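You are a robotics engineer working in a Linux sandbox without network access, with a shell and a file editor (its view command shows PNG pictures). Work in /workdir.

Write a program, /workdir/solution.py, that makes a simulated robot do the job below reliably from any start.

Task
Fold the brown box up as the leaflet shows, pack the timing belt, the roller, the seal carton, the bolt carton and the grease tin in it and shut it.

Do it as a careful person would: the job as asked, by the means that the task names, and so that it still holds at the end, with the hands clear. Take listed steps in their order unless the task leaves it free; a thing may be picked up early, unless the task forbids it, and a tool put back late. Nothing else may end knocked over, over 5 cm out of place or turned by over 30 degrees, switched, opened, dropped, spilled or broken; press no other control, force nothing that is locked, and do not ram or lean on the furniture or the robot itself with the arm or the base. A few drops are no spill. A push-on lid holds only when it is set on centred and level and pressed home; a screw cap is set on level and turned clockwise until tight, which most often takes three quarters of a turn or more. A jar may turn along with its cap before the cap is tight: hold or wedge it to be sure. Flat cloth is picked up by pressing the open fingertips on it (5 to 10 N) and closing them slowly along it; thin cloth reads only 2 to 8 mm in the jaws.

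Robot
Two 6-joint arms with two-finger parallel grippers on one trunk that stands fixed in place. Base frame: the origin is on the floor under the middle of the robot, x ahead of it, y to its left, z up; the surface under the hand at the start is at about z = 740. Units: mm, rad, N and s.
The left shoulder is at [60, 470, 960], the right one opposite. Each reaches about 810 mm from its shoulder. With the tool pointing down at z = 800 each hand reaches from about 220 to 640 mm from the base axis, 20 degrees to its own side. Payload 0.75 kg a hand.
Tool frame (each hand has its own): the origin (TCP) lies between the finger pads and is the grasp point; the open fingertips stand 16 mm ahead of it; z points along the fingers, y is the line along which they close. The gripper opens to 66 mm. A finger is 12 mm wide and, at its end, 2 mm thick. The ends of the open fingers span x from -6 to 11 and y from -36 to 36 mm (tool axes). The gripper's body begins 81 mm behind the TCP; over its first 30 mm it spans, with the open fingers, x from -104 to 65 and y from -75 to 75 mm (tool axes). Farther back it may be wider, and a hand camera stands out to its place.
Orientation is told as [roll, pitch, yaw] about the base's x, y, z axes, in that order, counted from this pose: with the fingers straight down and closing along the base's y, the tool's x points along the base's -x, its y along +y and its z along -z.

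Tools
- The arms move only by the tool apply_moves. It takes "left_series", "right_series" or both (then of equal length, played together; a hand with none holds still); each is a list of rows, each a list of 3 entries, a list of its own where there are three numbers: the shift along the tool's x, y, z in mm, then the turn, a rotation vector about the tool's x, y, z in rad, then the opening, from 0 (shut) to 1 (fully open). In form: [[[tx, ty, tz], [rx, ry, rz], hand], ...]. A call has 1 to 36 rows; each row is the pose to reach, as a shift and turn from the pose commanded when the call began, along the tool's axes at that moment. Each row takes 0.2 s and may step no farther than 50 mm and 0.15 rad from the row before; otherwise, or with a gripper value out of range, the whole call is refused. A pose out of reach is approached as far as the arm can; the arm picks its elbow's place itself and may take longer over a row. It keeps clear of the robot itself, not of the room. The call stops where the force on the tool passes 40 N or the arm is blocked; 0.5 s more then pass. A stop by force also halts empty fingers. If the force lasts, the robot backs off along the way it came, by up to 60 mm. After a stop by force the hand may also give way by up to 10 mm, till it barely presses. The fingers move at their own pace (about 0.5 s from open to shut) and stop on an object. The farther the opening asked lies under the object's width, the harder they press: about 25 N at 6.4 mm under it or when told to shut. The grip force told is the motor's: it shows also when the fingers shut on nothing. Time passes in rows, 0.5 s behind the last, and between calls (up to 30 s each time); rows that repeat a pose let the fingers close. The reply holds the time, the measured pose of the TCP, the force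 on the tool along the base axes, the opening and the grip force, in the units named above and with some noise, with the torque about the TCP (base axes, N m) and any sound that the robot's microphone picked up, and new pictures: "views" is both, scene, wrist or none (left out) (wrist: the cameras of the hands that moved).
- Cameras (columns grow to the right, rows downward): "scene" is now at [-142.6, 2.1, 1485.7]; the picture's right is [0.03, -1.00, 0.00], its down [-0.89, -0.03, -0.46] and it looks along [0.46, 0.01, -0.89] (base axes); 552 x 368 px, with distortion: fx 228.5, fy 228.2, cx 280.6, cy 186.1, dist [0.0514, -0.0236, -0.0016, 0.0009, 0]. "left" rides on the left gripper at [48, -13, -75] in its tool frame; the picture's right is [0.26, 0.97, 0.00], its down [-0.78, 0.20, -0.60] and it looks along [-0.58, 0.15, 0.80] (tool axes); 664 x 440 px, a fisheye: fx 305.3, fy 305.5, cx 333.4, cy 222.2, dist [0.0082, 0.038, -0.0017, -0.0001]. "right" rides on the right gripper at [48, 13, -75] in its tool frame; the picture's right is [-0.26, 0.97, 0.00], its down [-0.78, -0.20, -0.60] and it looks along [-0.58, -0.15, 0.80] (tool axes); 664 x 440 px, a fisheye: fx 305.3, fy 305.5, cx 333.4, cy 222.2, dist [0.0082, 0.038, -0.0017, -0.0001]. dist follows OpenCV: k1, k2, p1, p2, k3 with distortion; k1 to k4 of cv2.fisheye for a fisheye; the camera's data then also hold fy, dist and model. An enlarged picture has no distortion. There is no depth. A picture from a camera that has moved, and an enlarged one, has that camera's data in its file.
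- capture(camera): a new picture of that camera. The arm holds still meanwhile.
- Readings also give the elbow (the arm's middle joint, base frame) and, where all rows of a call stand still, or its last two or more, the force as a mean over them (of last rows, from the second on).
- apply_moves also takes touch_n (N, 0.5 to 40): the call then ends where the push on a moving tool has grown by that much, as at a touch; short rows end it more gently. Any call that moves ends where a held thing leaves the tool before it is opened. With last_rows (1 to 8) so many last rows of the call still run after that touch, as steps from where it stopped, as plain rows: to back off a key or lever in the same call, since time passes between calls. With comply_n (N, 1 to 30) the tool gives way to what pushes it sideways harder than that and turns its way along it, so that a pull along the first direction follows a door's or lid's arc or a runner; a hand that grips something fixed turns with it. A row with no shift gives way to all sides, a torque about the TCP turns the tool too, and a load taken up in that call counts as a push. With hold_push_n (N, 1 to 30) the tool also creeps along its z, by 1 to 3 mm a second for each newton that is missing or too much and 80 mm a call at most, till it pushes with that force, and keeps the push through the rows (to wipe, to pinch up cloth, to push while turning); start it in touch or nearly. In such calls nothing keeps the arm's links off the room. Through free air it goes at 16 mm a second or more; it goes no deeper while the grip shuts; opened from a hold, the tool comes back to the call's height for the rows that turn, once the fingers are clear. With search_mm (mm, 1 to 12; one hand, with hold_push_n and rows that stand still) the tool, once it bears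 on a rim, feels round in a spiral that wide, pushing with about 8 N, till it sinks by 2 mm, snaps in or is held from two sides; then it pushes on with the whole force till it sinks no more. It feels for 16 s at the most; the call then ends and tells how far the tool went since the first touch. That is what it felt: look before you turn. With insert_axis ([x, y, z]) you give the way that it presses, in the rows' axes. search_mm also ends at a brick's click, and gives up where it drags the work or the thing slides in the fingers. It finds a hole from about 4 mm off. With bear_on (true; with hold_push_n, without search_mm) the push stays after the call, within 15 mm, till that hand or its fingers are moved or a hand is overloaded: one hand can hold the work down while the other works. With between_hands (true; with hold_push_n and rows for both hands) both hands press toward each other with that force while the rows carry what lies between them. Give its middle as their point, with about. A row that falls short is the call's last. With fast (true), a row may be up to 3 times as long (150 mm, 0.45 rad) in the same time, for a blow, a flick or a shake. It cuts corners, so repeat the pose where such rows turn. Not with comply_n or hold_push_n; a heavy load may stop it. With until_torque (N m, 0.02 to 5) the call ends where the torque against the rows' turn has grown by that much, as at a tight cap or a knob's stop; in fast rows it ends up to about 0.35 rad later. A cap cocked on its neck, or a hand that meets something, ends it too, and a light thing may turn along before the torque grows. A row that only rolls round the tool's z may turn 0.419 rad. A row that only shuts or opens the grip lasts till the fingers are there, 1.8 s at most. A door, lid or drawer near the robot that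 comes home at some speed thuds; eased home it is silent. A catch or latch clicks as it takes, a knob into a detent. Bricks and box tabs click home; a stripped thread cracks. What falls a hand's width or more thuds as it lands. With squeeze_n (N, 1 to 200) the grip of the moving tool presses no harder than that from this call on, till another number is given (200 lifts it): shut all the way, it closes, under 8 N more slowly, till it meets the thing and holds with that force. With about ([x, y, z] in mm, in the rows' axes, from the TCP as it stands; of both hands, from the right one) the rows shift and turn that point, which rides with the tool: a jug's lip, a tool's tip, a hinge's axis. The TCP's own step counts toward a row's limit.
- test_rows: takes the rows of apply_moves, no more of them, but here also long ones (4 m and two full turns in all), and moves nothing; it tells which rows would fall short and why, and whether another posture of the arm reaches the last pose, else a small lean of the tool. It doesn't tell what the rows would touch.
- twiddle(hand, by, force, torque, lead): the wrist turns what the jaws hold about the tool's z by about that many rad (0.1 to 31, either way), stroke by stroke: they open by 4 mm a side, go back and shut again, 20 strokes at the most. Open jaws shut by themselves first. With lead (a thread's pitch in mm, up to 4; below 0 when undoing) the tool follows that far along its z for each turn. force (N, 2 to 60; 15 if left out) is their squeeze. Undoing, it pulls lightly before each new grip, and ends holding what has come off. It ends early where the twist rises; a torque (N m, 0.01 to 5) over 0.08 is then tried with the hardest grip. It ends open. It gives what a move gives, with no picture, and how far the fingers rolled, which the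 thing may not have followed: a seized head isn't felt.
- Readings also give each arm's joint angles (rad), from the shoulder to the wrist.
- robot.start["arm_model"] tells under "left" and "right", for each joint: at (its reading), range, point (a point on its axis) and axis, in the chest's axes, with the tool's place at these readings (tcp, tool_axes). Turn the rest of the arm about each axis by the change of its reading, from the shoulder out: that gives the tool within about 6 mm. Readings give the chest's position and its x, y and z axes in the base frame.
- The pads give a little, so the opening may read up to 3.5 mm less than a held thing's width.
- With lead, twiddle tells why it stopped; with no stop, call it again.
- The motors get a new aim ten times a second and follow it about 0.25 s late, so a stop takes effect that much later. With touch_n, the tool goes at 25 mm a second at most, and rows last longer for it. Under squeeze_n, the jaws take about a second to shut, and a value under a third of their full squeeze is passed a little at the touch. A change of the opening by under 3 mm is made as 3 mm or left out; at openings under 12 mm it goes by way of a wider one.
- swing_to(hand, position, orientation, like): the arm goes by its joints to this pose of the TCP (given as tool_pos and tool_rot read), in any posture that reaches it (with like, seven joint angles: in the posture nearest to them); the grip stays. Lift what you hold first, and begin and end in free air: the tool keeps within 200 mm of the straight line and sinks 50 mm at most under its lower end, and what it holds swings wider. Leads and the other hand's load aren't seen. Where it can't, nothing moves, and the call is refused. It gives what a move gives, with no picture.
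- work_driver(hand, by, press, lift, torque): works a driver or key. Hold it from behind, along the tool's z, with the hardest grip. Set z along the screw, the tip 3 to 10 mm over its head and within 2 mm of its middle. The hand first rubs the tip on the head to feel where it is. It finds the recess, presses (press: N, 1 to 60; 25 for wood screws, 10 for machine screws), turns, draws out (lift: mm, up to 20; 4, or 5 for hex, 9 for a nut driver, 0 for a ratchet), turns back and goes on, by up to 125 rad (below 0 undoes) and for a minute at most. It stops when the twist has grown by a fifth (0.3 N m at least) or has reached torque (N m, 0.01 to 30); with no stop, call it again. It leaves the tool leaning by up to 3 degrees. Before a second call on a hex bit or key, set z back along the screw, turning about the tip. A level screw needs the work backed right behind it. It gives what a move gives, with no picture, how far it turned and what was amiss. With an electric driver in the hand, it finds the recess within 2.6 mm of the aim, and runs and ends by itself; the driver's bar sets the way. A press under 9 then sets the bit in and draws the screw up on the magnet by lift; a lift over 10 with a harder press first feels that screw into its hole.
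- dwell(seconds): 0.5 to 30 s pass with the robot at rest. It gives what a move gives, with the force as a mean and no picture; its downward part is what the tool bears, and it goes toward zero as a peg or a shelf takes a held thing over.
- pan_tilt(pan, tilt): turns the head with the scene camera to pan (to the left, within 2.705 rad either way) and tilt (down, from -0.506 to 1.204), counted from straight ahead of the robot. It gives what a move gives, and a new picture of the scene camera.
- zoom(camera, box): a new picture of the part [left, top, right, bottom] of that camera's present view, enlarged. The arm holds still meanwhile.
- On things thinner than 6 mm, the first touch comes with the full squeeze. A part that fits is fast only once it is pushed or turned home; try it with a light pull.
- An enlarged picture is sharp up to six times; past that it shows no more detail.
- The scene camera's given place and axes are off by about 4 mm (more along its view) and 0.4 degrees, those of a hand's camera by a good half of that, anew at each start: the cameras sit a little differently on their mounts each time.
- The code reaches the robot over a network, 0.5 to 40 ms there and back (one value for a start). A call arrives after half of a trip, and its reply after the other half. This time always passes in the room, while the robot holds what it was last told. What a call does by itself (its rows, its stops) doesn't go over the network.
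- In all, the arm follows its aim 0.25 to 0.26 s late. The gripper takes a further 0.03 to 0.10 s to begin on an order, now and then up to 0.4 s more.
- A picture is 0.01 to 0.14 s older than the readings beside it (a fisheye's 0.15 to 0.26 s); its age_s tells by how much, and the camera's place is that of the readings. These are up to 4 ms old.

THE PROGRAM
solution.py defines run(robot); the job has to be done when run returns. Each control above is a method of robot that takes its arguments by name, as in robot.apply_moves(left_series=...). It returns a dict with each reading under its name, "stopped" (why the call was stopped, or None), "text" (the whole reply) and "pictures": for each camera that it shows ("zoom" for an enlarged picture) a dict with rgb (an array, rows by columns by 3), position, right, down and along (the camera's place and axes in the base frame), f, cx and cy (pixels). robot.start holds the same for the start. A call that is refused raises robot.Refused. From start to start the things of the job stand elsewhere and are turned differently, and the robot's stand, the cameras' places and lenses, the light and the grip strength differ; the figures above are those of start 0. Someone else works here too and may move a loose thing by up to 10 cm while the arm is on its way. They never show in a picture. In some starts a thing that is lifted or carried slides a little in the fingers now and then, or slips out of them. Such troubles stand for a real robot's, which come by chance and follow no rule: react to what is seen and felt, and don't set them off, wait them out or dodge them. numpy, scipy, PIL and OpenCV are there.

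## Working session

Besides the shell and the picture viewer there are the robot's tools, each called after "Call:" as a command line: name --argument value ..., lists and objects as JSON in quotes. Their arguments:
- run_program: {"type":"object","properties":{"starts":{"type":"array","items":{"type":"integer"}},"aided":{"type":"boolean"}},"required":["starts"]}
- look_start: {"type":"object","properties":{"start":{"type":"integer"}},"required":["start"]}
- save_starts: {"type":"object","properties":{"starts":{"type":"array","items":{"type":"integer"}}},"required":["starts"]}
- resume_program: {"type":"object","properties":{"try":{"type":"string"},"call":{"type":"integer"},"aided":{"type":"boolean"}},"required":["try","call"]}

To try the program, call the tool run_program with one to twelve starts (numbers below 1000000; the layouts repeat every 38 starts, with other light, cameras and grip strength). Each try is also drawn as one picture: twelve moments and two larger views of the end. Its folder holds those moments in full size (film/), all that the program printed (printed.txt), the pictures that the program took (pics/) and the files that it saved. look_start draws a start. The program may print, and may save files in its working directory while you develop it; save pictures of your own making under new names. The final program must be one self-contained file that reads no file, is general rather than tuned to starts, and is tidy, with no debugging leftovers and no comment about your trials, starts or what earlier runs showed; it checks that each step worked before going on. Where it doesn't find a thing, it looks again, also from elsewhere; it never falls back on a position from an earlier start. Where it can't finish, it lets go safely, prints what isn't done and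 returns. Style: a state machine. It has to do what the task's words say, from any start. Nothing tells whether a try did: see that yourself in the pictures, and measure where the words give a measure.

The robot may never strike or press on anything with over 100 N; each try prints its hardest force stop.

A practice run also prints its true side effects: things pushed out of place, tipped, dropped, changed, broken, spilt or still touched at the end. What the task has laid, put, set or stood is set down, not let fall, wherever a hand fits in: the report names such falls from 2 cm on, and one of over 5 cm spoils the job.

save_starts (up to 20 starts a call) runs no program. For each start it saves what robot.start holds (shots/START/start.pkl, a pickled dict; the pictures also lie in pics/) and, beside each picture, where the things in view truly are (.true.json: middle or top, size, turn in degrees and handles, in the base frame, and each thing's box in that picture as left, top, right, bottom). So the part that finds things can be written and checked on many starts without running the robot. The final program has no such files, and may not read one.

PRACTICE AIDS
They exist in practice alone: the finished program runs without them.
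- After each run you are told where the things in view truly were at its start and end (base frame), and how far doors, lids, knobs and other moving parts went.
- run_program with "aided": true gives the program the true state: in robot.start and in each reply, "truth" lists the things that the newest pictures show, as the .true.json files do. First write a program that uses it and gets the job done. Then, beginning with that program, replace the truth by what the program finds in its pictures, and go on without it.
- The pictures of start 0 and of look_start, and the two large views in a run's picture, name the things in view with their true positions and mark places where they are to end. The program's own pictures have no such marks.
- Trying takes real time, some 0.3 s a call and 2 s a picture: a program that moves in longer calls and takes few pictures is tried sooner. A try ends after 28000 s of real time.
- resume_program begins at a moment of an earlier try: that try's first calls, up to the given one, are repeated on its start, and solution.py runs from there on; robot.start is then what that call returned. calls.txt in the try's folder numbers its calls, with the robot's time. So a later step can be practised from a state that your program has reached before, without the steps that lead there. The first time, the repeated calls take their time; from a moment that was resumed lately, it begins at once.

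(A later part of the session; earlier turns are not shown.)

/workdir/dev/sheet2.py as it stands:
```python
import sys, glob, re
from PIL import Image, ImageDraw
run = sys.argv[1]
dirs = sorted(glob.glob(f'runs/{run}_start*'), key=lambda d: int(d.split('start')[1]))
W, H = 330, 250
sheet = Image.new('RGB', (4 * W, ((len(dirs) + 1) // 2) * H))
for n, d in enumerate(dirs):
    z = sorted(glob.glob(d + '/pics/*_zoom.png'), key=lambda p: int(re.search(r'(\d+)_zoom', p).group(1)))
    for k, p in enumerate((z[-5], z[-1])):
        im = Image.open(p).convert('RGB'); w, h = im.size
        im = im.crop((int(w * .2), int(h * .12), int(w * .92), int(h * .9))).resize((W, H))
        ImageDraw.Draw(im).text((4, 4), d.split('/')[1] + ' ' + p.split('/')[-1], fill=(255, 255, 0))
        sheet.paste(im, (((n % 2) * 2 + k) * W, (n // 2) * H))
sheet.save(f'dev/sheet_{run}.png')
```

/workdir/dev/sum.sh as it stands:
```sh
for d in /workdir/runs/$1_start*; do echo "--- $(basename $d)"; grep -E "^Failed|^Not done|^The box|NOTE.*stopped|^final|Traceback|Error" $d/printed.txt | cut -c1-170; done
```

Call:
run_program --starts '[137,138,139,140,141,142,143,144,145,146,147,148]'

```text
start 137: the program ran to its end; ended at 1909 s after 1001 calls; force stops 0; side effects: none; picture: runs/173_start137/film.png
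truly, at the start (base frame, mm): brown box middle [440.0, 3.0, 741.0], turned 4.0 degrees; timing belt middle [516.0, -339.0, 753.0], turned 76.0 degrees; brown box inside top [440.0, 5.0, 743.0], turned 4.0 degrees; roller middle [605.0, -318.0, 753.0], turned 121.0 degrees; seal carton middle [319.0, 528.0, 751.0], turned 10.0 degrees; bolt carton middle [765.0, 384.0, 752.0], turned 44.0 degrees; grease tin middle [665.0, 448.0, 752.0], turned 56.0 degrees; brown box left front ear middle [323.0, -123.0, 741.0], turned to -0.0 degrees (shut 90.0, open 0.0); brown box left side middle [315.0, -6.0, 741.0], turned to 0.0 degrees (shut 90.0, open 0.0); brown box front wall middle [448.0, -113.0, 741.0], turned to -0.0 degrees (shut 90.0, open 0.0); brown box wall top middle [450.0, -140.0, 741.0], turned to -0.0 degrees (shut 90.0, open 0.0); brown box inner wall middle [452.0, -167.0, 741.0], turned to 0.0 degrees (shut 90.0, open 0.0); brown box left back ear middle [307.0, 109.0, 741.0], turned to 0.0 degrees (shut 90.0, open 0.0); scrap tray middle [525.0, 810.0, 753.0], turned -90.0 degrees; brown box right front ear middle [574.0, -106.0, 741.0], turned to -0.0 degrees (shut 90.0, open 0.0); brown box back wall middle [432.0, 118.0, 741.0], turned to -0.0 degrees (shut 90.0, open 0.0)
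truly, at the end (base frame, mm): brown box middle [383.0, -21.0, 741.0], turned 1.0 degrees; brown box inside top [383.0, -19.0, 743.0], turned 1.0 degrees; roller middle [448.0, -48.0, 756.0], turned 121.0 degrees; bolt carton middle [388.0, -53.0, 755.0], turned -89.0 degrees; grease tin middle [446.0, 16.0, 755.0], turned 85.0 degrees; vice jaw middle [283.0, -680.0, 950.0], slid to -0.0 (shut 0.0, open 80.0); vice screw bar middle [208.0, -680.0, 926.0], turned to -0.0 degrees (shut 0.0, open 200.0)
truly, parts that move: brown box left front ear turns from 90 (shut) to 0 (open) degrees: -0 at the start, -76.6 to 145.7 on the way, 89.6 at the end; brown box left side turns from 90 (shut) to 0 (open) degrees: 0 at the start, 0 to 160.3 on the way, 89.6 at the end; brown box front wall turns from 90 (shut) to 0 (open) degrees: -0 at the start, -0.2 to 90.6 on the way, 89.4 at the end; brown box wall top turns from 90 (shut) to 0 (open) degrees: -0 at the start, -0 to 97.5 on the way, 93.9 at the end; brown box inner wall turns from 90 (shut) to 0 (open) degrees: 0 at the start, 0 to 109.9 on the way, 85.3 at the end; brown box left back ear turns from 90 (shut) to 0 (open) degrees: 0 at the start, -76.5 to 159.6 on the way, 89.4 at the end; brown box right front ear turns from 90 (shut) to 0 (open) degrees: -0 at the start, -58.8 to 145.9 on the way, 89.6 at the end; brown box back wall turns from 90 (shut) to 0 (open) degrees: -0 at the start, -0.2 to 90.5 on the way, 87.4 at the end
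Failed to raise the far side: a part slipped out of the fingers.
The box is folded, packed and shut.

start 138: the program ran to its end; ended at 1689 s after 890 calls; force stops 0; side effects: none; picture: runs/173_start138/film.png
truly, at the start (base frame, mm): brown box middle [309.0, -85.0, 741.0], turned -23.0 degrees; timing belt middle [425.0, -370.0, 753.0], turned 26.0 degrees; brown box inside top [310.0, -83.0, 743.0], turned -23.0 degrees; roller middle [394.0, -485.0, 753.0], turned -64.0 degrees; seal carton middle [312.0, 342.0, 751.0], turned 4.0 degrees; bolt carton middle [484.0, 385.0, 752.0], turned 175.0 degrees; grease tin middle [622.0, 254.0, 752.0], turned -175.0 degrees; brown box right front ear middle [379.0, -242.0, 741.0], turned to -0.0 degrees (shut 90.0, open 0.0); brown box right side middle [425.0, -134.0, 741.0], turned to 0.0 degrees (shut 90.0, open 0.0); brown box front wall middle [264.0, -191.0, 741.0], turned to -0.0 degrees (shut 90.0, open 0.0); brown box wall top middle [253.0, -217.0, 741.0], turned to -0.0 degrees (shut 90.0, open 0.0); brown box inner wall middle [243.0, -241.0, 741.0], turned to 0.0 degrees (shut 90.0, open 0.0); brown box left back ear middle [239.0, 70.0, 741.0], turned to 0.0 degrees (shut 90.0, open 0.0); brown box left lid wing middle [292.0, 172.0, 741.0], turned to 0.0 degrees (shut 90.0, open 0.0); brown box back wall middle [354.0, 22.0, 741.0], turned to -0.0 degrees (shut 90.0, open 0.0); brown box lid middle [397.0, 124.0, 741.0], turned to 0.0 degrees (shut 90.0, open 0.0)
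truly, at the end (base frame, mm): brown box middle [381.0, -26.0, 741.0], turned -1.0 degrees; timing belt middle [327.0, -13.0, 756.0], turned 90.0 degrees; brown box inside top [381.0, -25.0, 743.0], turned -1.0 degrees; roller middle [442.0, -57.0, 756.0], turned 83.0 degrees; seal carton middle [384.0, 12.0, 754.0], turned -1.0 degrees; bolt carton middle [386.0, -59.0, 755.0], turned -90.0 degrees; grease tin middle [444.0, 12.0, 755.0], turned -117.0 degrees; vice jaw middle [183.0, -780.0, 950.0], slid to -0.0 (shut 0.0, open 80.0); vice screw bar middle [108.0, -780.0, 926.0], turned to -0.0 degrees (shut 0.0, open 200.0); scrap tray middle [425.0, 710.0, 753.0], turned -90.0 degrees
truly, parts that move: brown box right front ear turns from 90 (shut) to 0 (open) degrees: -0 at the start, -76.1 to 146.4 on the way, 89.6 at the end; brown box right side turns from 90 (shut) to 0 (open) degrees: 0 at the start, 0 to 160.2 on the way, 89.6 at the end; brown box front wall turns from 90 (shut) to 0 (open) degrees: -0 at the start, -0.2 to 90.6 on the way, 89.4 at the end; brown box wall top turns from 90 (shut) to 0 (open) degrees: -0 at the start, -0 to 97.8 on the way, 93.2 at the end; brown box inner wall turns from 90 (shut) to 0 (open) degrees: 0 at the start, -0.1 to 109.6 on the way, 85.9 at the end; brown box left back ear turns from 90 (shut) to 0 (open) degrees: 0 at the start, -68.8 to 155.8 on the way, 89.4 at the end; brown box left lid wing turns from 90 (shut) to 0 (open) degrees: 0 at the start, 0 to 159.2 on the way, 88.7 at the end; brown box back wall turns from 90 (shut) to 0 (open) degrees: -0 at the start, -0.2 to 90.5 on the way, 87.3 at the end
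Failed to pack the bolt carton: a part slipped out of the fingers.
The box is folded, packed and shut.

start 139: the program ran to its end; ended at 1772 s after 932 calls; force stops 0; side effects: none; picture: runs/173_start139/film.png
truly, at the start (base frame, mm): brown box middle [374.0, -213.0, 741.0], turned -7.0 degrees; timing belt middle [560.0, -484.0, 753.0], turned -148.0 degrees; brown box inside top [374.0, -211.0, 743.0], turned -7.0 degrees; roller middle [357.0, -438.0, 753.0], turned -145.0 degrees; seal carton middle [600.0, 130.0, 751.0], turned -18.0 degrees; bolt carton middle [431.0, 269.0, 752.0], turned 15.0 degrees; grease tin middle [294.0, 265.0, 752.0], turned -24.0 degrees; brown box front wall middle [361.0, -328.0, 741.0], turned to -0.0 degrees (shut 90.0, open 0.0); brown box left side middle [249.0, -198.0, 741.0], turned to 0.0 degrees (shut 90.0, open 0.0); brown box wall top middle [357.0, -355.0, 741.0], turned to -0.0 degrees (shut 90.0, open 0.0); brown box back wall middle [388.0, -98.0, 741.0], turned to -0.0 degrees (shut 90.0, open 0.0); brown box left front ear middle [236.0, -315.0, 741.0], turned to -0.0 degrees (shut 90.0, open 0.0); brown box right side middle [499.0, -227.0, 741.0], turned to 0.0 degrees (shut 90.0, open 0.0); brown box inner wall middle [354.0, -382.0, 741.0], turned to 0.0 degrees (shut 90.0, open 0.0); brown box left back ear middle [263.0, -84.0, 741.0], turned to 0.0 degrees (shut 90.0, open 0.0); brown box right front ear middle [485.0, -344.0, 741.0], turned to -0.0 degrees (shut 90.0, open 0.0)
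truly, at the end (base frame, mm): brown box middle [375.0, -15.0, 741.0], turned 1.0 degrees; brown box inside top [375.0, -13.0, 743.0], turned 1.0 degrees; grease tin middle [436.0, 25.0, 755.0], turned 155.0 degrees; scrap tray middle [475.0, 610.0, 753.0], turned -90.0 degrees; vice jaw middle [233.0, -880.0, 950.0], slid to -0.0 (shut 0.0, open 80.0)
truly, parts that move: brown box front wall turns from 90 (shut) to 0 (open) degrees: -0 at the start, -0.2 to 90.7 on the way, 89.4 at the end; brown box left side turns from 90 (shut) to 0 (open) degrees: 0 at the start, 0 to 157.8 on the way, 89.3 at the end; brown box wall top turns from 90 (shut) to 0 (open) degrees: -0 at the start, -0.1 to 94.5 on the way, 90.2 at the end; brown box back wall turns from 90 (shut) to 0 (open) degrees: -0 at the start, -0.2 to 90.5 on the way, 87.3 at the end; brown box left front ear turns from 90 (shut) to 0 (open) degrees: -0 at the start, -69.2 to 150.5 on the way, 89.6 at the end; brown box right side turns from 90 (shut) to 0 (open) degrees: 0 at the start, 0 to 160.5 on the way, 89.3 at the end; brown box inner wall turns from 90 (shut) to 0 (open) degrees: 0 at the start, 0 to 137.8 on the way, 89 at the end; brown box left back ear turns from 90 (shut) to 0 (open) degrees: 0 at the start, -69.1 to 158 on the way, 89.4 at the end
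The box is folded, packed and shut.

start 140: the program ran to its end; ended at 1727 s after 915 calls; force stops 1, the hardest at 40 N; side effects: none; picture: runs/173_start140/film.png
truly, at the start (base frame, mm): brown box middle [321.0, -64.0, 741.0], turned 20.0 degrees; timing belt middle [577.0, -357.0, 753.0], turned 16.0 degrees; brown box inside top [320.0, -63.0, 743.0], turned 20.0 degrees; roller middle [377.0, -410.0, 753.0], turned 27.0 degrees; seal carton middle [520.0, 386.0, 751.0], turned -82.0 degrees; bolt carton middle [410.0, 319.0, 752.0], turned -171.0 degrees; grease tin middle [310.0, 393.0, 752.0], turned 83.0 degrees; brown box right lid wing middle [350.0, 191.0, 741.0], turned to 0.0 degrees (shut 90.0, open 0.0); brown box right back ear middle [399.0, 87.0, 741.0], turned to 0.0 degrees (shut 90.0, open 0.0); brown box lid middle [243.0, 148.0, 741.0], turned to -0.0 degrees (shut 90.0, open 0.0); brown box back wall middle [281.0, 44.0, 741.0], turned to -0.0 degrees (shut 90.0, open 0.0); brown box front wall middle [361.0, -173.0, 741.0], turned to -0.0 degrees (shut 90.0, open 0.0); brown box wall top middle [371.0, -199.0, 741.0], turned to -0.0 degrees (shut 90.0, open 0.0); brown box right side middle [439.0, -21.0, 741.0], turned to 0.0 degrees (shut 90.0, open 0.0); brown box inner wall middle [380.0, -224.0, 741.0], turned to -0.0 degrees (shut 90.0, open 0.0); brown box left front ear middle [244.0, -218.0, 741.0], turned to -0.0 degrees (shut 90.0, open 0.0)
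truly, at the end (base frame, mm): brown box middle [377.0, -27.0, 741.0], turned -1.0 degrees; brown box inside top [377.0, -25.0, 743.0], turned -1.0 degrees; grease tin middle [443.0, 9.0, 755.0], turned -101.0 degrees; vice jaw middle [183.0, -780.0, 950.0], slid to -0.0 (shut 0.0, open 80.0); vice screw bar middle [108.0, -780.0, 926.0], turned to -0.0 degrees (shut 0.0, open 200.0); scrap tray middle [425.0, 710.0, 753.0], turned -90.0 degrees
truly, parts that move: brown box right lid wing turns from 90 (shut) to 0 (open) degrees: 0 at the start, 0 to 160 on the way, 87.7 at the end; brown box right back ear turns from 90 (shut) to 0 (open) degrees: 0 at the start, -76.8 to 157.1 on the way, 89.4 at the end; brown box lid turns from 90 (shut) to 0 (open) degrees: -0 at the start, -0.3 to 92.8 on the way, 92.8 at the end; brown box back wall turns from 90 (shut) to 0 (open) degrees: -0 at the start, -0.2 to 90.5 on the way, 87.3 at the end; brown box front wall turns from 90 (shut) to 0 (open) degrees: -0 at the start, -0.2 to 90.6 on the way, 89.4 at the end; brown box wall top turns from 90 (shut) to 0 (open) degrees: -0 at the start, -0.1 to 94.4 on the way, 90.9 at the end; brown box right side turns from 90 (shut) to 0 (open) degrees: 0 at the start, 0 to 160.5 on the way, 89.4 at the end; brown box inner wall turns from 90 (shut) to 0 (open) degrees: -0 at the start, -0 to 129.1 on the way, 88.3 at the end
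Failed to raise the far side: a move was stopped: stopped in row 16 (left hand): the force on the tool passed its limit at 40 N (the readings are from after the stop); the commanded pose is now the measured one.
The box is folded, packed and shut.

start 141: the program ran to its end; ended at 1803 s after 949 calls; force stops 0; side effects: none; picture: runs/173_start141/film.png
truly, at the start (base frame, mm): brown box middle [476.0, -119.0, 741.0], turned 9.0 degrees; timing belt middle [748.0, -345.0, 753.0], turned 158.0 degrees; brown box inside top [476.0, -117.0, 743.0], turned 9.0 degrees; roller middle [459.0, -399.0, 753.0], turned -120.0 degrees; seal carton middle [610.0, 334.0, 751.0], turned 52.0 degrees; bolt carton middle [494.0, 454.0, 752.0], turned 177.0 degrees; grease tin middle [309.0, 256.0, 752.0], turned -16.0 degrees; brown box left side middle [352.0, -138.0, 741.0], turned to 0.0 degrees (shut 90.0, open 0.0); brown box left front ear middle [370.0, -254.0, 741.0], turned to -0.0 degrees (shut 90.0, open 0.0); brown box lid middle [443.0, 105.0, 741.0], turned to 0.0 degrees (shut 90.0, open 0.0); brown box lid flap middle [427.0, 210.0, 741.0], turned to 0.0 degrees (shut 90.0, open 0.0); brown box left lid wing middle [328.0, 91.0, 741.0], turned to 0.0 degrees (shut 90.0, open 0.0); brown box front wall middle [494.0, -233.0, 741.0], turned to -0.0 degrees (shut 90.0, open 0.0); brown box wall top middle [498.0, -261.0, 741.0], turned to -0.0 degrees (shut 90.0, open 0.0); brown box inner wall middle [502.0, -287.0, 741.0], turned to 0.0 degrees (shut 90.0, open 0.0); brown box right lid wing middle [556.0, 125.0, 741.0], turned to 0.0 degrees (shut 90.0, open 0.0)
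truly, at the end (base frame, mm): brown box middle [382.0, -23.0, 741.0], turned -1.0 degrees; brown box inside top [382.0, -21.0, 743.0], turned -1.0 degrees; grease tin middle [444.0, 13.0, 755.0], turned -168.0 degrees; vice jaw middle [283.0, -780.0, 950.0], slid to -0.0 (shut 0.0, open 80.0); vice screw bar middle [208.0, -780.0, 926.0], turned to -0.0 degrees (shut 0.0, open 200.0); scrap tray middle [525.0, 710.0, 753.0], turned -90.0 degrees
truly, parts that move: brown box left side turns from 90 (shut) to 0 (open) degrees: 0 at the start, 0 to 158.4 on the way, 89.7 at the end; brown box left front ear turns from 90 (shut) to 0 (open) degrees: -0 at the start, -69.4 to 146.8 on the way, 89.6 at the end; brown box lid turns from 90 (shut) to 0 (open) degrees: 0 at the start, -0.3 to 92.7 on the way, 92.7 at the end; brown box lid flap turns from 90 (shut) to 0 (open) degrees: 0 at the start, 0 to 110.2 on the way, 86.8 at the end; brown box left lid wing turns from 90 (shut) to 0 (open) degrees: 0 at the start, 0 to 158.9 on the way, 88.8 at the end; brown box front wall turns from 90 (shut) to 0 (open) degrees: -0 at the start, -0.2 to 90.7 on the way, 89.4 at the end; brown box wall top turns from 90 (shut) to 0 (open) degrees: -0 at the start, -0 to 97.5 on the way, 94 at the end; brown box inner wall turns from 90 (shut) to 0 (open) degrees: 0 at the start, 0 to 109.5 on the way, 85.2 at the end
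The box is folded, packed and shut.

start 142: the program ran to its end; ended at 1787 s after 942 calls; force stops 0; side effects: none; picture: runs/173_start142/film.png
truly, at the start (base frame, mm): brown box middle [425.0, -70.0, 741.0], turned 9.0 degrees; timing belt middle [369.0, -468.0, 753.0], turned -127.0 degrees; brown box inside top [425.0, -68.0, 743.0], turned 9.0 degrees; roller middle [286.0, -343.0, 753.0], turned 166.0 degrees; seal carton middle [301.0, 333.0, 751.0], turned 172.0 degrees; bolt carton middle [540.0, 248.0, 752.0], turned -73.0 degrees; grease tin middle [691.0, 218.0, 752.0], turned -120.0 degrees; brown box left back ear middle [283.0, 25.0, 741.0], turned to 0.0 degrees (shut 90.0, open 0.0); brown box left side middle [301.0, -89.0, 741.0], turned to 0.0 degrees (shut 90.0, open 0.0); brown box left lid wing middle [275.0, 139.0, 741.0], turned to 0.0 degrees (shut 90.0, open 0.0); brown box left front ear middle [319.0, -205.0, 741.0], turned to -0.0 degrees (shut 90.0, open 0.0); brown box back wall middle [407.0, 45.0, 741.0], turned to -0.0 degrees (shut 90.0, open 0.0); brown box front wall middle [442.0, -184.0, 741.0], turned to -0.0 degrees (shut 90.0, open 0.0); brown box lid middle [390.0, 154.0, 741.0], turned to 0.0 degrees (shut 90.0, open 0.0); brown box wall top middle [447.0, -211.0, 741.0], turned to -0.0 degrees (shut 90.0, open 0.0); brown box inner wall middle [451.0, -238.0, 741.0], turned to 0.0 degrees (shut 90.0, open 0.0)
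truly, at the end (base frame, mm): brown box middle [372.0, -26.0, 741.0], turned -1.0 degrees; brown box inside top [372.0, -24.0, 743.0], turned -1.0 degrees; grease tin middle [436.0, 9.0, 755.0], turned -91.0 degrees; vice jaw middle [233.0, -830.0, 950.0], slid to -0.0 (shut 0.0, open 80.0); vice screw bar middle [158.0, -830.0, 926.0], turned to -0.0 degrees (shut 0.0, open 200.0); scrap tray middle [475.0, 660.0, 753.0], turned -90.0 degrees
truly, parts that move: brown box left back ear turns from 90 (shut) to 0 (open) degrees: 0 at the start, -72.6 to 160.1 on the way, 89.4 at the end; brown box left side turns from 90 (shut) to 0 (open) degrees: 0 at the start, 0 to 159.1 on the way, 89.6 at the end; brown box left lid wing turns from 90 (shut) to 0 (open) degrees: 0 at the start, 0 to 161.1 on the way, 89.8 at the end; brown box left front ear turns from 90 (shut) to 0 (open) degrees: -0 at the start, -72.6 to 146.5 on the way, 89.6 at the end; brown box back wall turns from 90 (shut) to 0 (open) degrees: -0 at the start, -0.2 to 90.5 on the way, 87.4 at the end; brown box front wall turns from 90 (shut) to 0 (open) degrees: -0 at the start, -0.2 to 90.6 on the way, 89.4 at the end; brown box lid turns from 90 (shut) to 0 (open) degrees: 0 at the start, -0.3 to 92.8 on the way, 92.8 at the end; brown box wall top turns from 90 (shut) to 0 (open) degrees: -0 at the start, -0.1 to 97.5 on the way, 93.8 at the end
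Failed to raise the far side: the seal carton is not in the fingers.
The box is folded, packed and shut.

start 143: the program ran to its end; ended at 1728 s after 936 calls; force stops 1, the hardest at 40 N; side effects: none; picture: runs/173_start143/film.png
truly, at the start (base frame, mm): brown box middle [395.0, -95.0, 741.0], turned -3.0 degrees; timing belt middle [596.0, -369.0, 753.0], turned 148.0 degrees; brown box inside top [395.0, -93.0, 743.0], turned -3.0 degrees; roller middle [399.0, -370.0, 753.0], turned 14.0 degrees; seal carton middle [590.0, 354.0, 751.0], turned -133.0 degrees; bolt carton middle [317.0, 371.0, 752.0], turned 151.0 degrees; grease tin middle [624.0, 256.0, 752.0], turned 129.0 degrees; scrap tray middle [525.0, 710.0, 753.0], turned -90.0 degrees; brown box left front ear middle [264.0, -206.0, 741.0], turned to -0.0 degrees (shut 90.0, open 0.0); brown box front wall middle [389.0, -211.0, 741.0], turned to -0.0 degrees (shut 90.0, open 0.0); brown box wall top middle [388.0, -238.0, 741.0], turned to -0.0 degrees (shut 90.0, open 0.0); brown box left side middle [269.0, -89.0, 741.0], turned to 0.0 degrees (shut 90.0, open 0.0); brown box inner wall middle [387.0, -265.0, 741.0], turned to 0.0 degrees (shut 90.0, open 0.0); brown box right front ear middle [515.0, -218.0, 741.0], turned to -0.0 degrees (shut 90.0, open 0.0); brown box left back ear middle [275.0, 26.0, 741.0], turned to 0.0 degrees (shut 90.0, open 0.0); brown box back wall middle [400.0, 21.0, 741.0], turned to -0.0 degrees (shut 90.0, open 0.0)
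truly, at the end (base frame, mm): brown box middle [384.0, -18.0, 741.0], turned 0.0 degrees; brown box inside top [384.0, -16.0, 743.0], turned 0.0 degrees; grease tin middle [447.0, 20.0, 755.0], turned 162.0 degrees; vice jaw middle [283.0, -780.0, 950.0], slid to -0.0 (shut 0.0, open 80.0); vice screw bar middle [208.0, -780.0, 926.0], turned to -0.0 degrees (shut 0.0, open 200.0); scrap tray middle [525.0, 710.0, 753.0], turned -90.0 degrees
truly, parts that move: brown box left front ear turns from 90 (shut) to 0 (open) degrees: -0 at the start, -75.6 to 145.6 on the way, 89.6 at the end; brown box front wall turns from 90 (shut) to 0 (open) degrees: -0 at the start, -0.2 to 90.7 on the way, 89.4 at the end; brown box wall top turns from 90 (shut) to 0 (open) degrees: -0 at the start, -0.1 to 97.7 on the way, 94.3 at the end; brown box left side turns from 90 (shut) to 0 (open) degrees: 0 at the start, 0 to 160 on the way, 89.7 at the end; brown box inner wall turns from 90 (shut) to 0 (open) degrees: 0 at the start, 0 to 109.6 on the way, 84.9 at the end; brown box right front ear turns from 90 (shut) to 0 (open) degrees: -0 at the start, -74.9 to 145.2 on the way, 89.6 at the end; brown box left back ear turns from 90 (shut) to 0 (open) degrees: 0 at the start, -75.5 to 159.7 on the way, 89.4 at the end; brown box back wall turns from 90 (shut) to 0 (open) degrees: -0 at the start, -0.2 to 90.5 on the way, 87.3 at the end
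Failed to raise the near side: the grease tin is not in the fingers.
Failed to raise the far wing: a move was stopped: stopped in row 10 (right hand): the force on the tool passed its limit at 40 N (the readings are from after the stop); the commanded pose is now the measured one.
Failed to pack the seal carton: a part slipped out of the fingers.
The box is folded, packed and shut.

start 144: the program ran to its end; ended at 1781 s after 940 calls; force stops 0; side effects: none; picture: runs/173_start144/film.png
truly, at the start (base frame, mm): brown box middle [337.0, -106.0, 741.0], turned -10.0 degrees; timing belt middle [652.0, -430.0, 753.0], turned -155.0 degrees; brown box inside top [337.0, -104.0, 743.0], turned -10.0 degrees; roller middle [357.0, -468.0, 753.0], turned 38.0 degrees; seal carton middle [357.0, 333.0, 751.0], turned 170.0 degrees; bolt carton middle [453.0, 356.0, 752.0], turned -92.0 degrees; grease tin middle [528.0, 246.0, 752.0], turned -17.0 degrees; brown box lid middle [374.0, 118.0, 741.0], turned to 0.0 degrees (shut 90.0, open 0.0); brown box left lid wing middle [261.0, 140.0, 741.0], turned to 0.0 degrees (shut 90.0, open 0.0); brown box back wall middle [356.0, 9.0, 741.0], turned to -0.0 degrees (shut 90.0, open 0.0); brown box lid flap middle [392.0, 222.0, 741.0], turned to 0.0 degrees (shut 90.0, open 0.0); brown box left back ear middle [232.0, 29.0, 741.0], turned to 0.0 degrees (shut 90.0, open 0.0); brown box right lid wing middle [489.0, 102.0, 741.0], turned to 0.0 degrees (shut 90.0, open 0.0); brown box right back ear middle [480.0, -13.0, 741.0], turned to 0.0 degrees (shut 90.0, open 0.0); brown box left side middle [213.0, -85.0, 741.0], turned to 0.0 degrees (shut 90.0, open 0.0); brown box left front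 ear middle [194.0, -201.0, 741.0], turned to -0.0 degrees (shut 90.0, open 0.0)
truly, at the end (base frame, mm): brown box middle [375.0, -17.0, 741.0], turned 1.0 degrees; brown box inside top [375.0, -16.0, 743.0], turned 1.0 degrees; grease tin middle [440.0, 22.0, 755.0], turned 130.0 degrees; vice jaw middle [183.0, -830.0, 950.0], slid to -0.0 (shut 0.0, open 80.0); scrap tray middle [425.0, 660.0, 753.0], turned -90.0 degrees
truly, parts that move: brown box lid turns from 90 (shut) to 0 (open) degrees: 0 at the start, -0.4 to 92.9 on the way, 92.9 at the end; brown box left lid wing turns from 90 (shut) to 0 (open) degrees: 0 at the start, 0 to 158.9 on the way, 89.4 at the end; brown box back wall turns from 90 (shut) to 0 (open) degrees: -0 at the start, -0.2 to 90.5 on the way, 87.4 at the end; brown box lid flap turns from 90 (shut) to 0 (open) degrees: 0 at the start, 0 to 108 on the way, 86.6 at the end; brown box left back ear turns from 90 (shut) to 0 (open) degrees: 0 at the start, -68 to 158.1 on the way, 89.4 at the end; brown box right lid wing turns from 90 (shut) to 0 (open) degrees: 0 at the start, 0 to 158.2 on the way, 89.1 at the end; brown box right back ear turns from 90 (shut) to 0 (open) degrees: 0 at the start, -75.9 to 157.7 on the way, 89.4 at the end; brown box left side turns from 90 (shut) to 0 (open) degrees: 0 at the start, 0 to 157.3 on the way, 89.7 at the end
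Failed to raise the far side: the bolt carton is not in the fingers.
Failed to pack the seal carton: a part slipped out of the fingers.
Failed to pack the bolt carton: a part slipped out of the fingers.
The box is folded, packed and shut.

start 145: the program ran to its end; ended at 1768 s after 930 calls; force stops 0; side effects: none; picture: runs/173_start145/film.png
truly, at the start (base frame, mm): brown box middle [403.0, -238.0, 741.0], turned 21.0 degrees; timing belt middle [629.0, -506.0, 753.0], turned 154.0 degrees; brown box inside top [402.0, -236.0, 743.0], turned 21.0 degrees; roller middle [390.0, -529.0, 753.0], turned 55.0 degrees; seal carton middle [318.0, 240.0, 751.0], turned -83.0 degrees; bolt carton middle [442.0, 252.0, 752.0], turned -106.0 degrees; grease tin middle [580.0, 241.0, 752.0], turned 78.0 degrees; brown box front wall middle [445.0, -346.0, 741.0], turned to -0.0 degrees (shut 90.0, open 0.0); brown box wall top middle [455.0, -371.0, 741.0], turned to -0.0 degrees (shut 90.0, open 0.0); brown box inner wall middle [465.0, -396.0, 741.0], turned to 0.0 degrees (shut 90.0, open 0.0); brown box lid middle [320.0, -27.0, 741.0], turned to 0.0 degrees (shut 90.0, open 0.0); brown box right lid wing middle [427.0, 18.0, 741.0], turned to 0.0 degrees (shut 90.0, open 0.0); brown box lid flap middle [281.0, 72.0, 741.0], turned to 0.0 degrees (shut 90.0, open 0.0); brown box left front ear middle [329.0, -393.0, 741.0], turned to -0.0 degrees (shut 90.0, open 0.0); brown box right front ear middle [563.0, -301.0, 741.0], turned to -0.0 degrees (shut 90.0, open 0.0); brown box left side middle [286.0, -284.0, 741.0], turned to 0.0 degrees (shut 90.0, open 0.0)
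truly, at the end (base frame, mm): brown box middle [375.0, -22.0, 741.0], turned -1.0 degrees; brown box inside top [376.0, -20.0, 743.0], turned -1.0 degrees; grease tin middle [437.0, 14.0, 755.0], turned -156.0 degrees; scrap tray middle [475.0, 610.0, 753.0], turned -90.0 degrees; vice jaw middle [233.0, -880.0, 950.0], slid to -0.0 (shut 0.0, open 80.0); vice screw bar middle [158.0, -880.0, 926.0], turned to -0.0 degrees (shut 0.0, open 200.0)
truly, parts that move: brown box front wall turns from 90 (shut) to 0 (open) degrees: -0 at the start, -0.2 to 90.6 on the way, 89.4 at the end; brown box wall top turns from 90 (shut) to 0 (open) degrees: -0 at the start, -0.1 to 97.5 on the way, 93.3 at the end; brown box inner wall turns from 90 (shut) to 0 (open) degrees: 0 at the start, 0 to 109.6 on the way, 85.8 at the end; brown box lid turns from 90 (shut) to 0 (open) degrees: 0 at the start, -0.3 to 92.9 on the way, 92.9 at the end; brown box right lid wing turns from 90 (shut) to 0 (open) degrees: 0 at the start, 0 to 164.2 on the way, 91.4 at the end; brown box lid flap turns from 90 (shut) to 0 (open) degrees: 0 at the start, 0 to 110.7 on the way, 86.7 at the end; brown box left front ear turns from 90 (shut) to 0 (open) degrees: -0 at the start, -72.3 to 144.8 on the way, 89.6 at the end; brown box right front ear turns from 90 (shut) to 0 (open) degrees: -0 at the start, -76.9 to 163.1 on the way, 89.6 at the end
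Failed to raise the far side: a part slipped out of the fingers.
The box is folded, packed and shut.

start 146: the program ran to its end; ended at 1827 s after 955 calls; force stops 0; side effects: none; picture: runs/173_start146/film.png
truly, at the start (base frame, mm): brown box middle [368.0, -45.0, 741.0], turned -21.0 degrees; timing belt middle [647.0, -354.0, 753.0], turned -2.0 degrees; brown box inside top [369.0, -43.0, 743.0], turned -21.0 degrees; roller middle [304.0, -388.0, 753.0], turned 107.0 degrees; seal carton middle [298.0, 279.0, 751.0], turned -37.0 degrees; bolt carton middle [529.0, 315.0, 752.0], turned -114.0 degrees; grease tin middle [668.0, 396.0, 752.0], turned 122.0 degrees; brown box front wall middle [328.0, -153.0, 741.0], turned to -0.0 degrees (shut 90.0, open 0.0); brown box right front ear middle [445.0, -199.0, 741.0], turned to -0.0 degrees (shut 90.0, open 0.0); brown box wall top middle [318.0, -179.0, 741.0], turned to -0.0 degrees (shut 90.0, open 0.0); brown box inner wall middle [309.0, -204.0, 741.0], turned to 0.0 degrees (shut 90.0, open 0.0); brown box right side middle [486.0, -89.0, 741.0], turned to 0.0 degrees (shut 90.0, open 0.0); brown box left lid wing middle [340.0, 211.0, 741.0], turned to 0.0 degrees (shut 90.0, open 0.0); brown box lid middle [448.0, 167.0, 741.0], turned to 0.0 degrees (shut 90.0, open 0.0); brown box left back ear middle [291.0, 107.0, 741.0], turned to 0.0 degrees (shut 90.0, open 0.0); brown box back wall middle [409.0, 64.0, 741.0], turned to -0.0 degrees (shut 90.0, open 0.0)
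truly, at the end (base frame, mm): brown box middle [380.0, -22.0, 741.0], turned -1.0 degrees; brown box inside top [380.0, -20.0, 743.0], turned -1.0 degrees; roller middle [444.0, -53.0, 756.0], turned -165.0 degrees; bolt carton middle [382.0, -52.0, 755.0], turned 89.0 degrees; grease tin middle [441.0, 16.0, 755.0], turned 150.0 degrees; vice jaw middle [233.0, -780.0, 950.0], slid to -0.0 (shut 0.0, open 80.0); vice screw bar middle [158.0, -780.0, 926.0], turned to -0.0 degrees (shut 0.0, open 200.0); scrap tray middle [475.0, 710.0, 753.0], turned -90.0 degrees
truly, parts that move: brown box front wall turns from 90 (shut) to 0 (open) degrees: -0 at the start, -0.2 to 90.7 on the way, 89.4 at the end; brown box right front ear turns from 90 (shut) to 0 (open) degrees: -0 at the start, -76.7 to 144.8 on the way, 89.6 at the end; brown box wall top turns from 90 (shut) to 0 (open) degrees: -0 at the start, -0 to 98.3 on the way, 94 at the end; brown box inner wall turns from 90 (shut) to 0 (open) degrees: 0 at the start, 0 to 109.8 on the way, 85.1 at the end; brown box right side turns from 90 (shut) to 0 (open) degrees: 0 at the start, 0 to 160.4 on the way, 89.7 at the end; brown box left lid wing turns from 90 (shut) to 0 (open) degrees: 0 at the start, 0 to 161.1 on the way, 89.9 at the end; brown box lid turns from 90 (shut) to 0 (open) degrees: 0 at the start, -0.3 to 92.8 on the way, 92.8 at the end; brown box left back ear turns from 90 (shut) to 0 (open) degrees: 0 at the start, -66.4 to 157.7 on the way, 89.4 at the end
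Failed to pack the roller: a part slipped out of the fingers.
Failed to pack the roller: a part slipped out of the fingers.
The box is folded, packed and shut.

start 147: the program ran to its end; ended at 1937 s after 1029 calls; force stops 1, the hardest at 40 N; side effects: none; picture: runs/173_start147/film.png
truly, at the start (base frame, mm): brown box middle [456.0, -119.0, 741.0], turned 6.0 degrees; timing belt middle [594.0, -461.0, 753.0], turned -40.0 degrees; brown box inside top [456.0, -118.0, 743.0], turned 6.0 degrees; roller middle [454.0, -393.0, 753.0], turned 85.0 degrees; seal carton middle [388.0, 310.0, 751.0], turned -29.0 degrees; bolt carton middle [667.0, 303.0, 752.0], turned 132.0 degrees; grease tin middle [565.0, 278.0, 752.0], turned -6.0 degrees; brown box left side middle [331.0, -133.0, 741.0], turned to 0.0 degrees (shut 90.0, open 0.0); brown box left front ear middle [344.0, -250.0, 741.0], turned to -0.0 degrees (shut 90.0, open 0.0); brown box left back ear middle [319.0, -18.0, 741.0], turned to 0.0 degrees (shut 90.0, open 0.0); brown box left lid wing middle [317.0, 96.0, 741.0], turned to 0.0 degrees (shut 90.0, open 0.0); brown box front wall middle [469.0, -235.0, 741.0], turned to -0.0 degrees (shut 90.0, open 0.0); brown box wall top middle [472.0, -262.0, 741.0], turned to -0.0 degrees (shut 90.0, open 0.0); brown box back wall middle [444.0, -4.0, 741.0], turned to -0.0 degrees (shut 90.0, open 0.0); brown box inner wall middle [474.0, -288.0, 741.0], turned to 0.0 degrees (shut 90.0, open 0.0); brown box lid middle [432.0, 106.0, 741.0], turned to 0.0 degrees (shut 90.0, open 0.0)
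truly, at the end (base frame, mm): brown box middle [377.0, -25.0, 741.0], turned -1.0 degrees; brown box inside top [377.0, -23.0, 743.0], turned -1.0 degrees; grease tin middle [444.0, 11.0, 755.0], turned 112.0 degrees; vice jaw middle [283.0, -780.0, 950.0], slid to -0.0 (shut 0.0, open 80.0); vice screw bar middle [208.0, -780.0, 926.0], turned to -0.0 degrees (shut 0.0, open 200.0); scrap tray middle [525.0, 710.0, 753.0], turned -90.0 degrees
truly, parts that move: brown box left side turns from 90 (shut) to 0 (open) degrees: 0 at the start, 0 to 159.2 on the way, 89.5 at the end; brown box left front ear turns from 90 (shut) to 0 (open) degrees: -0 at the start, -71.9 to 146.4 on the way, 89.6 at the end; brown box left back ear turns from 90 (shut) to 0 (open) degrees: 0 at the start, -71.9 to 159.4 on the way, 89.4 at the end; brown box left lid wing turns from 90 (shut) to 0 (open) degrees: 0 at the start, 0 to 160.8 on the way, 89.7 at the end; brown box front wall turns from 90 (shut) to 0 (open) degrees: -0 at the start, -0.2 to 90.6 on the way, 89.4 at the end; brown box wall top turns from 90 (shut) to 0 (open) degrees: -0 at the start, -0 to 97.3 on the way, 92.8 at the end; brown box back wall turns from 90 (shut) to 0 (open) degrees: -0 at the start, -0.2 to 90.5 on the way, 87.3 at the end; brown box inner wall turns from 90 (shut) to 0 (open) degrees: 0 at the start, 0 to 109.6 on the way, 86.3 at the end
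Failed to lock the front wall: a move was stopped: stopped in row 1 (left hand): the force on the tool passed its limit at 40 N (the readings are from after the stop); the commanded pose is now the measured one.
The box is folded, packed and shut.

start 148: the program ran to its end; ended at 1809 s after 965 calls; force stops 0; side effects: none; picture: runs/173_start148/film.png
truly, at the start (base frame, mm): brown box middle [359.0, -121.0, 741.0], turned -2.0 degrees; timing belt middle [369.0, -389.0, 753.0], turned -27.0 degrees; brown box inside top [359.0, -120.0, 743.0], turned -2.0 degrees; roller middle [496.0, -434.0, 753.0], turned -68.0 degrees; seal carton middle [379.0, 318.0, 751.0], turned 59.0 degrees; bolt carton middle [387.0, 405.0, 752.0], turned -93.0 degrees; grease tin middle [514.0, 232.0, 752.0], turned 19.0 degrees; brown box front wall middle [355.0, -237.0, 741.0], turned to -0.0 degrees (shut 90.0, open 0.0); brown box wall top middle [354.0, -264.0, 741.0], turned to -0.0 degrees (shut 90.0, open 0.0); brown box inner wall middle [353.0, -291.0, 741.0], turned to 0.0 degrees (shut 90.0, open 0.0); brown box right front ear middle [480.0, -243.0, 741.0], turned to -0.0 degrees (shut 90.0, open 0.0); brown box left front ear middle [230.0, -234.0, 741.0], turned to -0.0 degrees (shut 90.0, open 0.0); brown box right side middle [485.0, -126.0, 741.0], turned to 0.0 degrees (shut 90.0, open 0.0); brown box left side middle [234.0, -117.0, 741.0], turned to 0.0 degrees (shut 90.0, open 0.0); brown box back wall middle [364.0, -6.0, 741.0], turned to -0.0 degrees (shut 90.0, open 0.0); brown box lid middle [368.0, 105.0, 741.0], turned to 0.0 degrees (shut 90.0, open 0.0)
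truly, at the end (base frame, mm): brown box middle [377.0, -29.0, 741.0], turned 0.0 degrees; brown box inside top [377.0, -27.0, 743.0], turned 0.0 degrees; grease tin middle [443.0, 9.0, 755.0], turned -162.0 degrees; vice jaw middle [183.0, -780.0, 950.0], slid to -0.0 (shut 0.0, open 80.0); vice screw bar middle [108.0, -780.0, 926.0], turned to -0.0 degrees (shut 0.0, open 200.0); scrap tray middle [425.0, 710.0, 753.0], turned -90.0 degrees
truly, parts that move: brown box front wall turns from 90 (shut) to 0 (open) degrees: -0 at the start, -0.2 to 90.6 on the way, 89.4 at the end; brown box wall top turns from 90 (shut) to 0 (open) degrees: -0 at the start, -0.1 to 97.4 on the way, 93.9 at the end; brown box inner wall turns from 90 (shut) to 0 (open) degrees: 0 at the start, -0.2 to 109.6 on the way, 85.3 at the end; brown box right front ear turns from 90 (shut) to 0 (open) degrees: -0 at the start, -76.4 to 147.7 on the way, 89.6 at the end; brown box left front ear turns from 90 (shut) to 0 (open) degrees: -0 at the start, -69.7 to 146 on the way, 89.6 at the end; brown box right side turns from 90 (shut) to 0 (open) degrees: 0 at the start, 0 to 160.3 on the way, 89.7 at the end; brown box left side turns from 90 (shut) to 0 (open) degrees: 0 at the start, 0 to 158.2 on the way, 89.7 at the end; brown box back wall turns from 90 (shut) to 0 (open) degrees: -0 at the start, -0.2 to 90.5 on the way, 87.3 at the end
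The box is folded, packed and shut.
```

```bash
cd /workdir && python3 dev/sheet2.py 173; sh dev/sum.sh 173 | cut -c1-200
```

```text
--- 173_start137
Failed to raise the far side: a part slipped out of the fingers.
The box is folded, packed and shut.
--- 173_start138
Failed to pack the bolt carton: a part slipped out of the fingers.
The box is folded, packed and shut.
--- 173_start139
The box is folded, packed and shut.
--- 173_start140
Failed to raise the far side: a move was stopped: stopped in row 16 (left hand): the force on the tool passed its limit at 40 N (the readings are from after the stop); th
The box is folded, packed and shut.
--- 173_start141
The box is folded, packed and shut.
--- 173_start142
Failed to raise the far side: the seal carton is not in the fingers.
The box is folded, packed and shut.
--- 173_start143
Failed to raise the near side: the grease tin is not in the fingers.
Failed to raise the far wing: a move was stopped: stopped in row 10 (right hand): the force on the tool passed its limit at 40 N (the readings are from after the stop); t
Failed to pack the seal carton: a part slipped out of the fingers.
The box is folded, packed and shut.
--- 173_start144
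Failed to raise the far side: the bolt carton is not in the fingers.
Failed to pack the seal carton: a part slipped out of the fingers.
Failed to pack the bolt carton: a part slipped out of the fingers.
The box is folded, packed and shut.
--- 173_start145
Failed to raise the far side: a part slipped out of the fingers.
The box is folded, packed and shut.
--- 173_start146
Failed to pack the roller: a part slipped out of the fingers.
Failed to pack the roller: a part slipped out of the fingers.
The box is folded, packed and shut.
--- 173_start147
Failed to lock the front wall: a move was stopped: stopped in row 1 (left hand): the force on the tool passed its limit at 40 N (the readings are from after the stop); th
The box is folded, packed and shut.
--- 173_start148
The box is folded, packed and shut.
```

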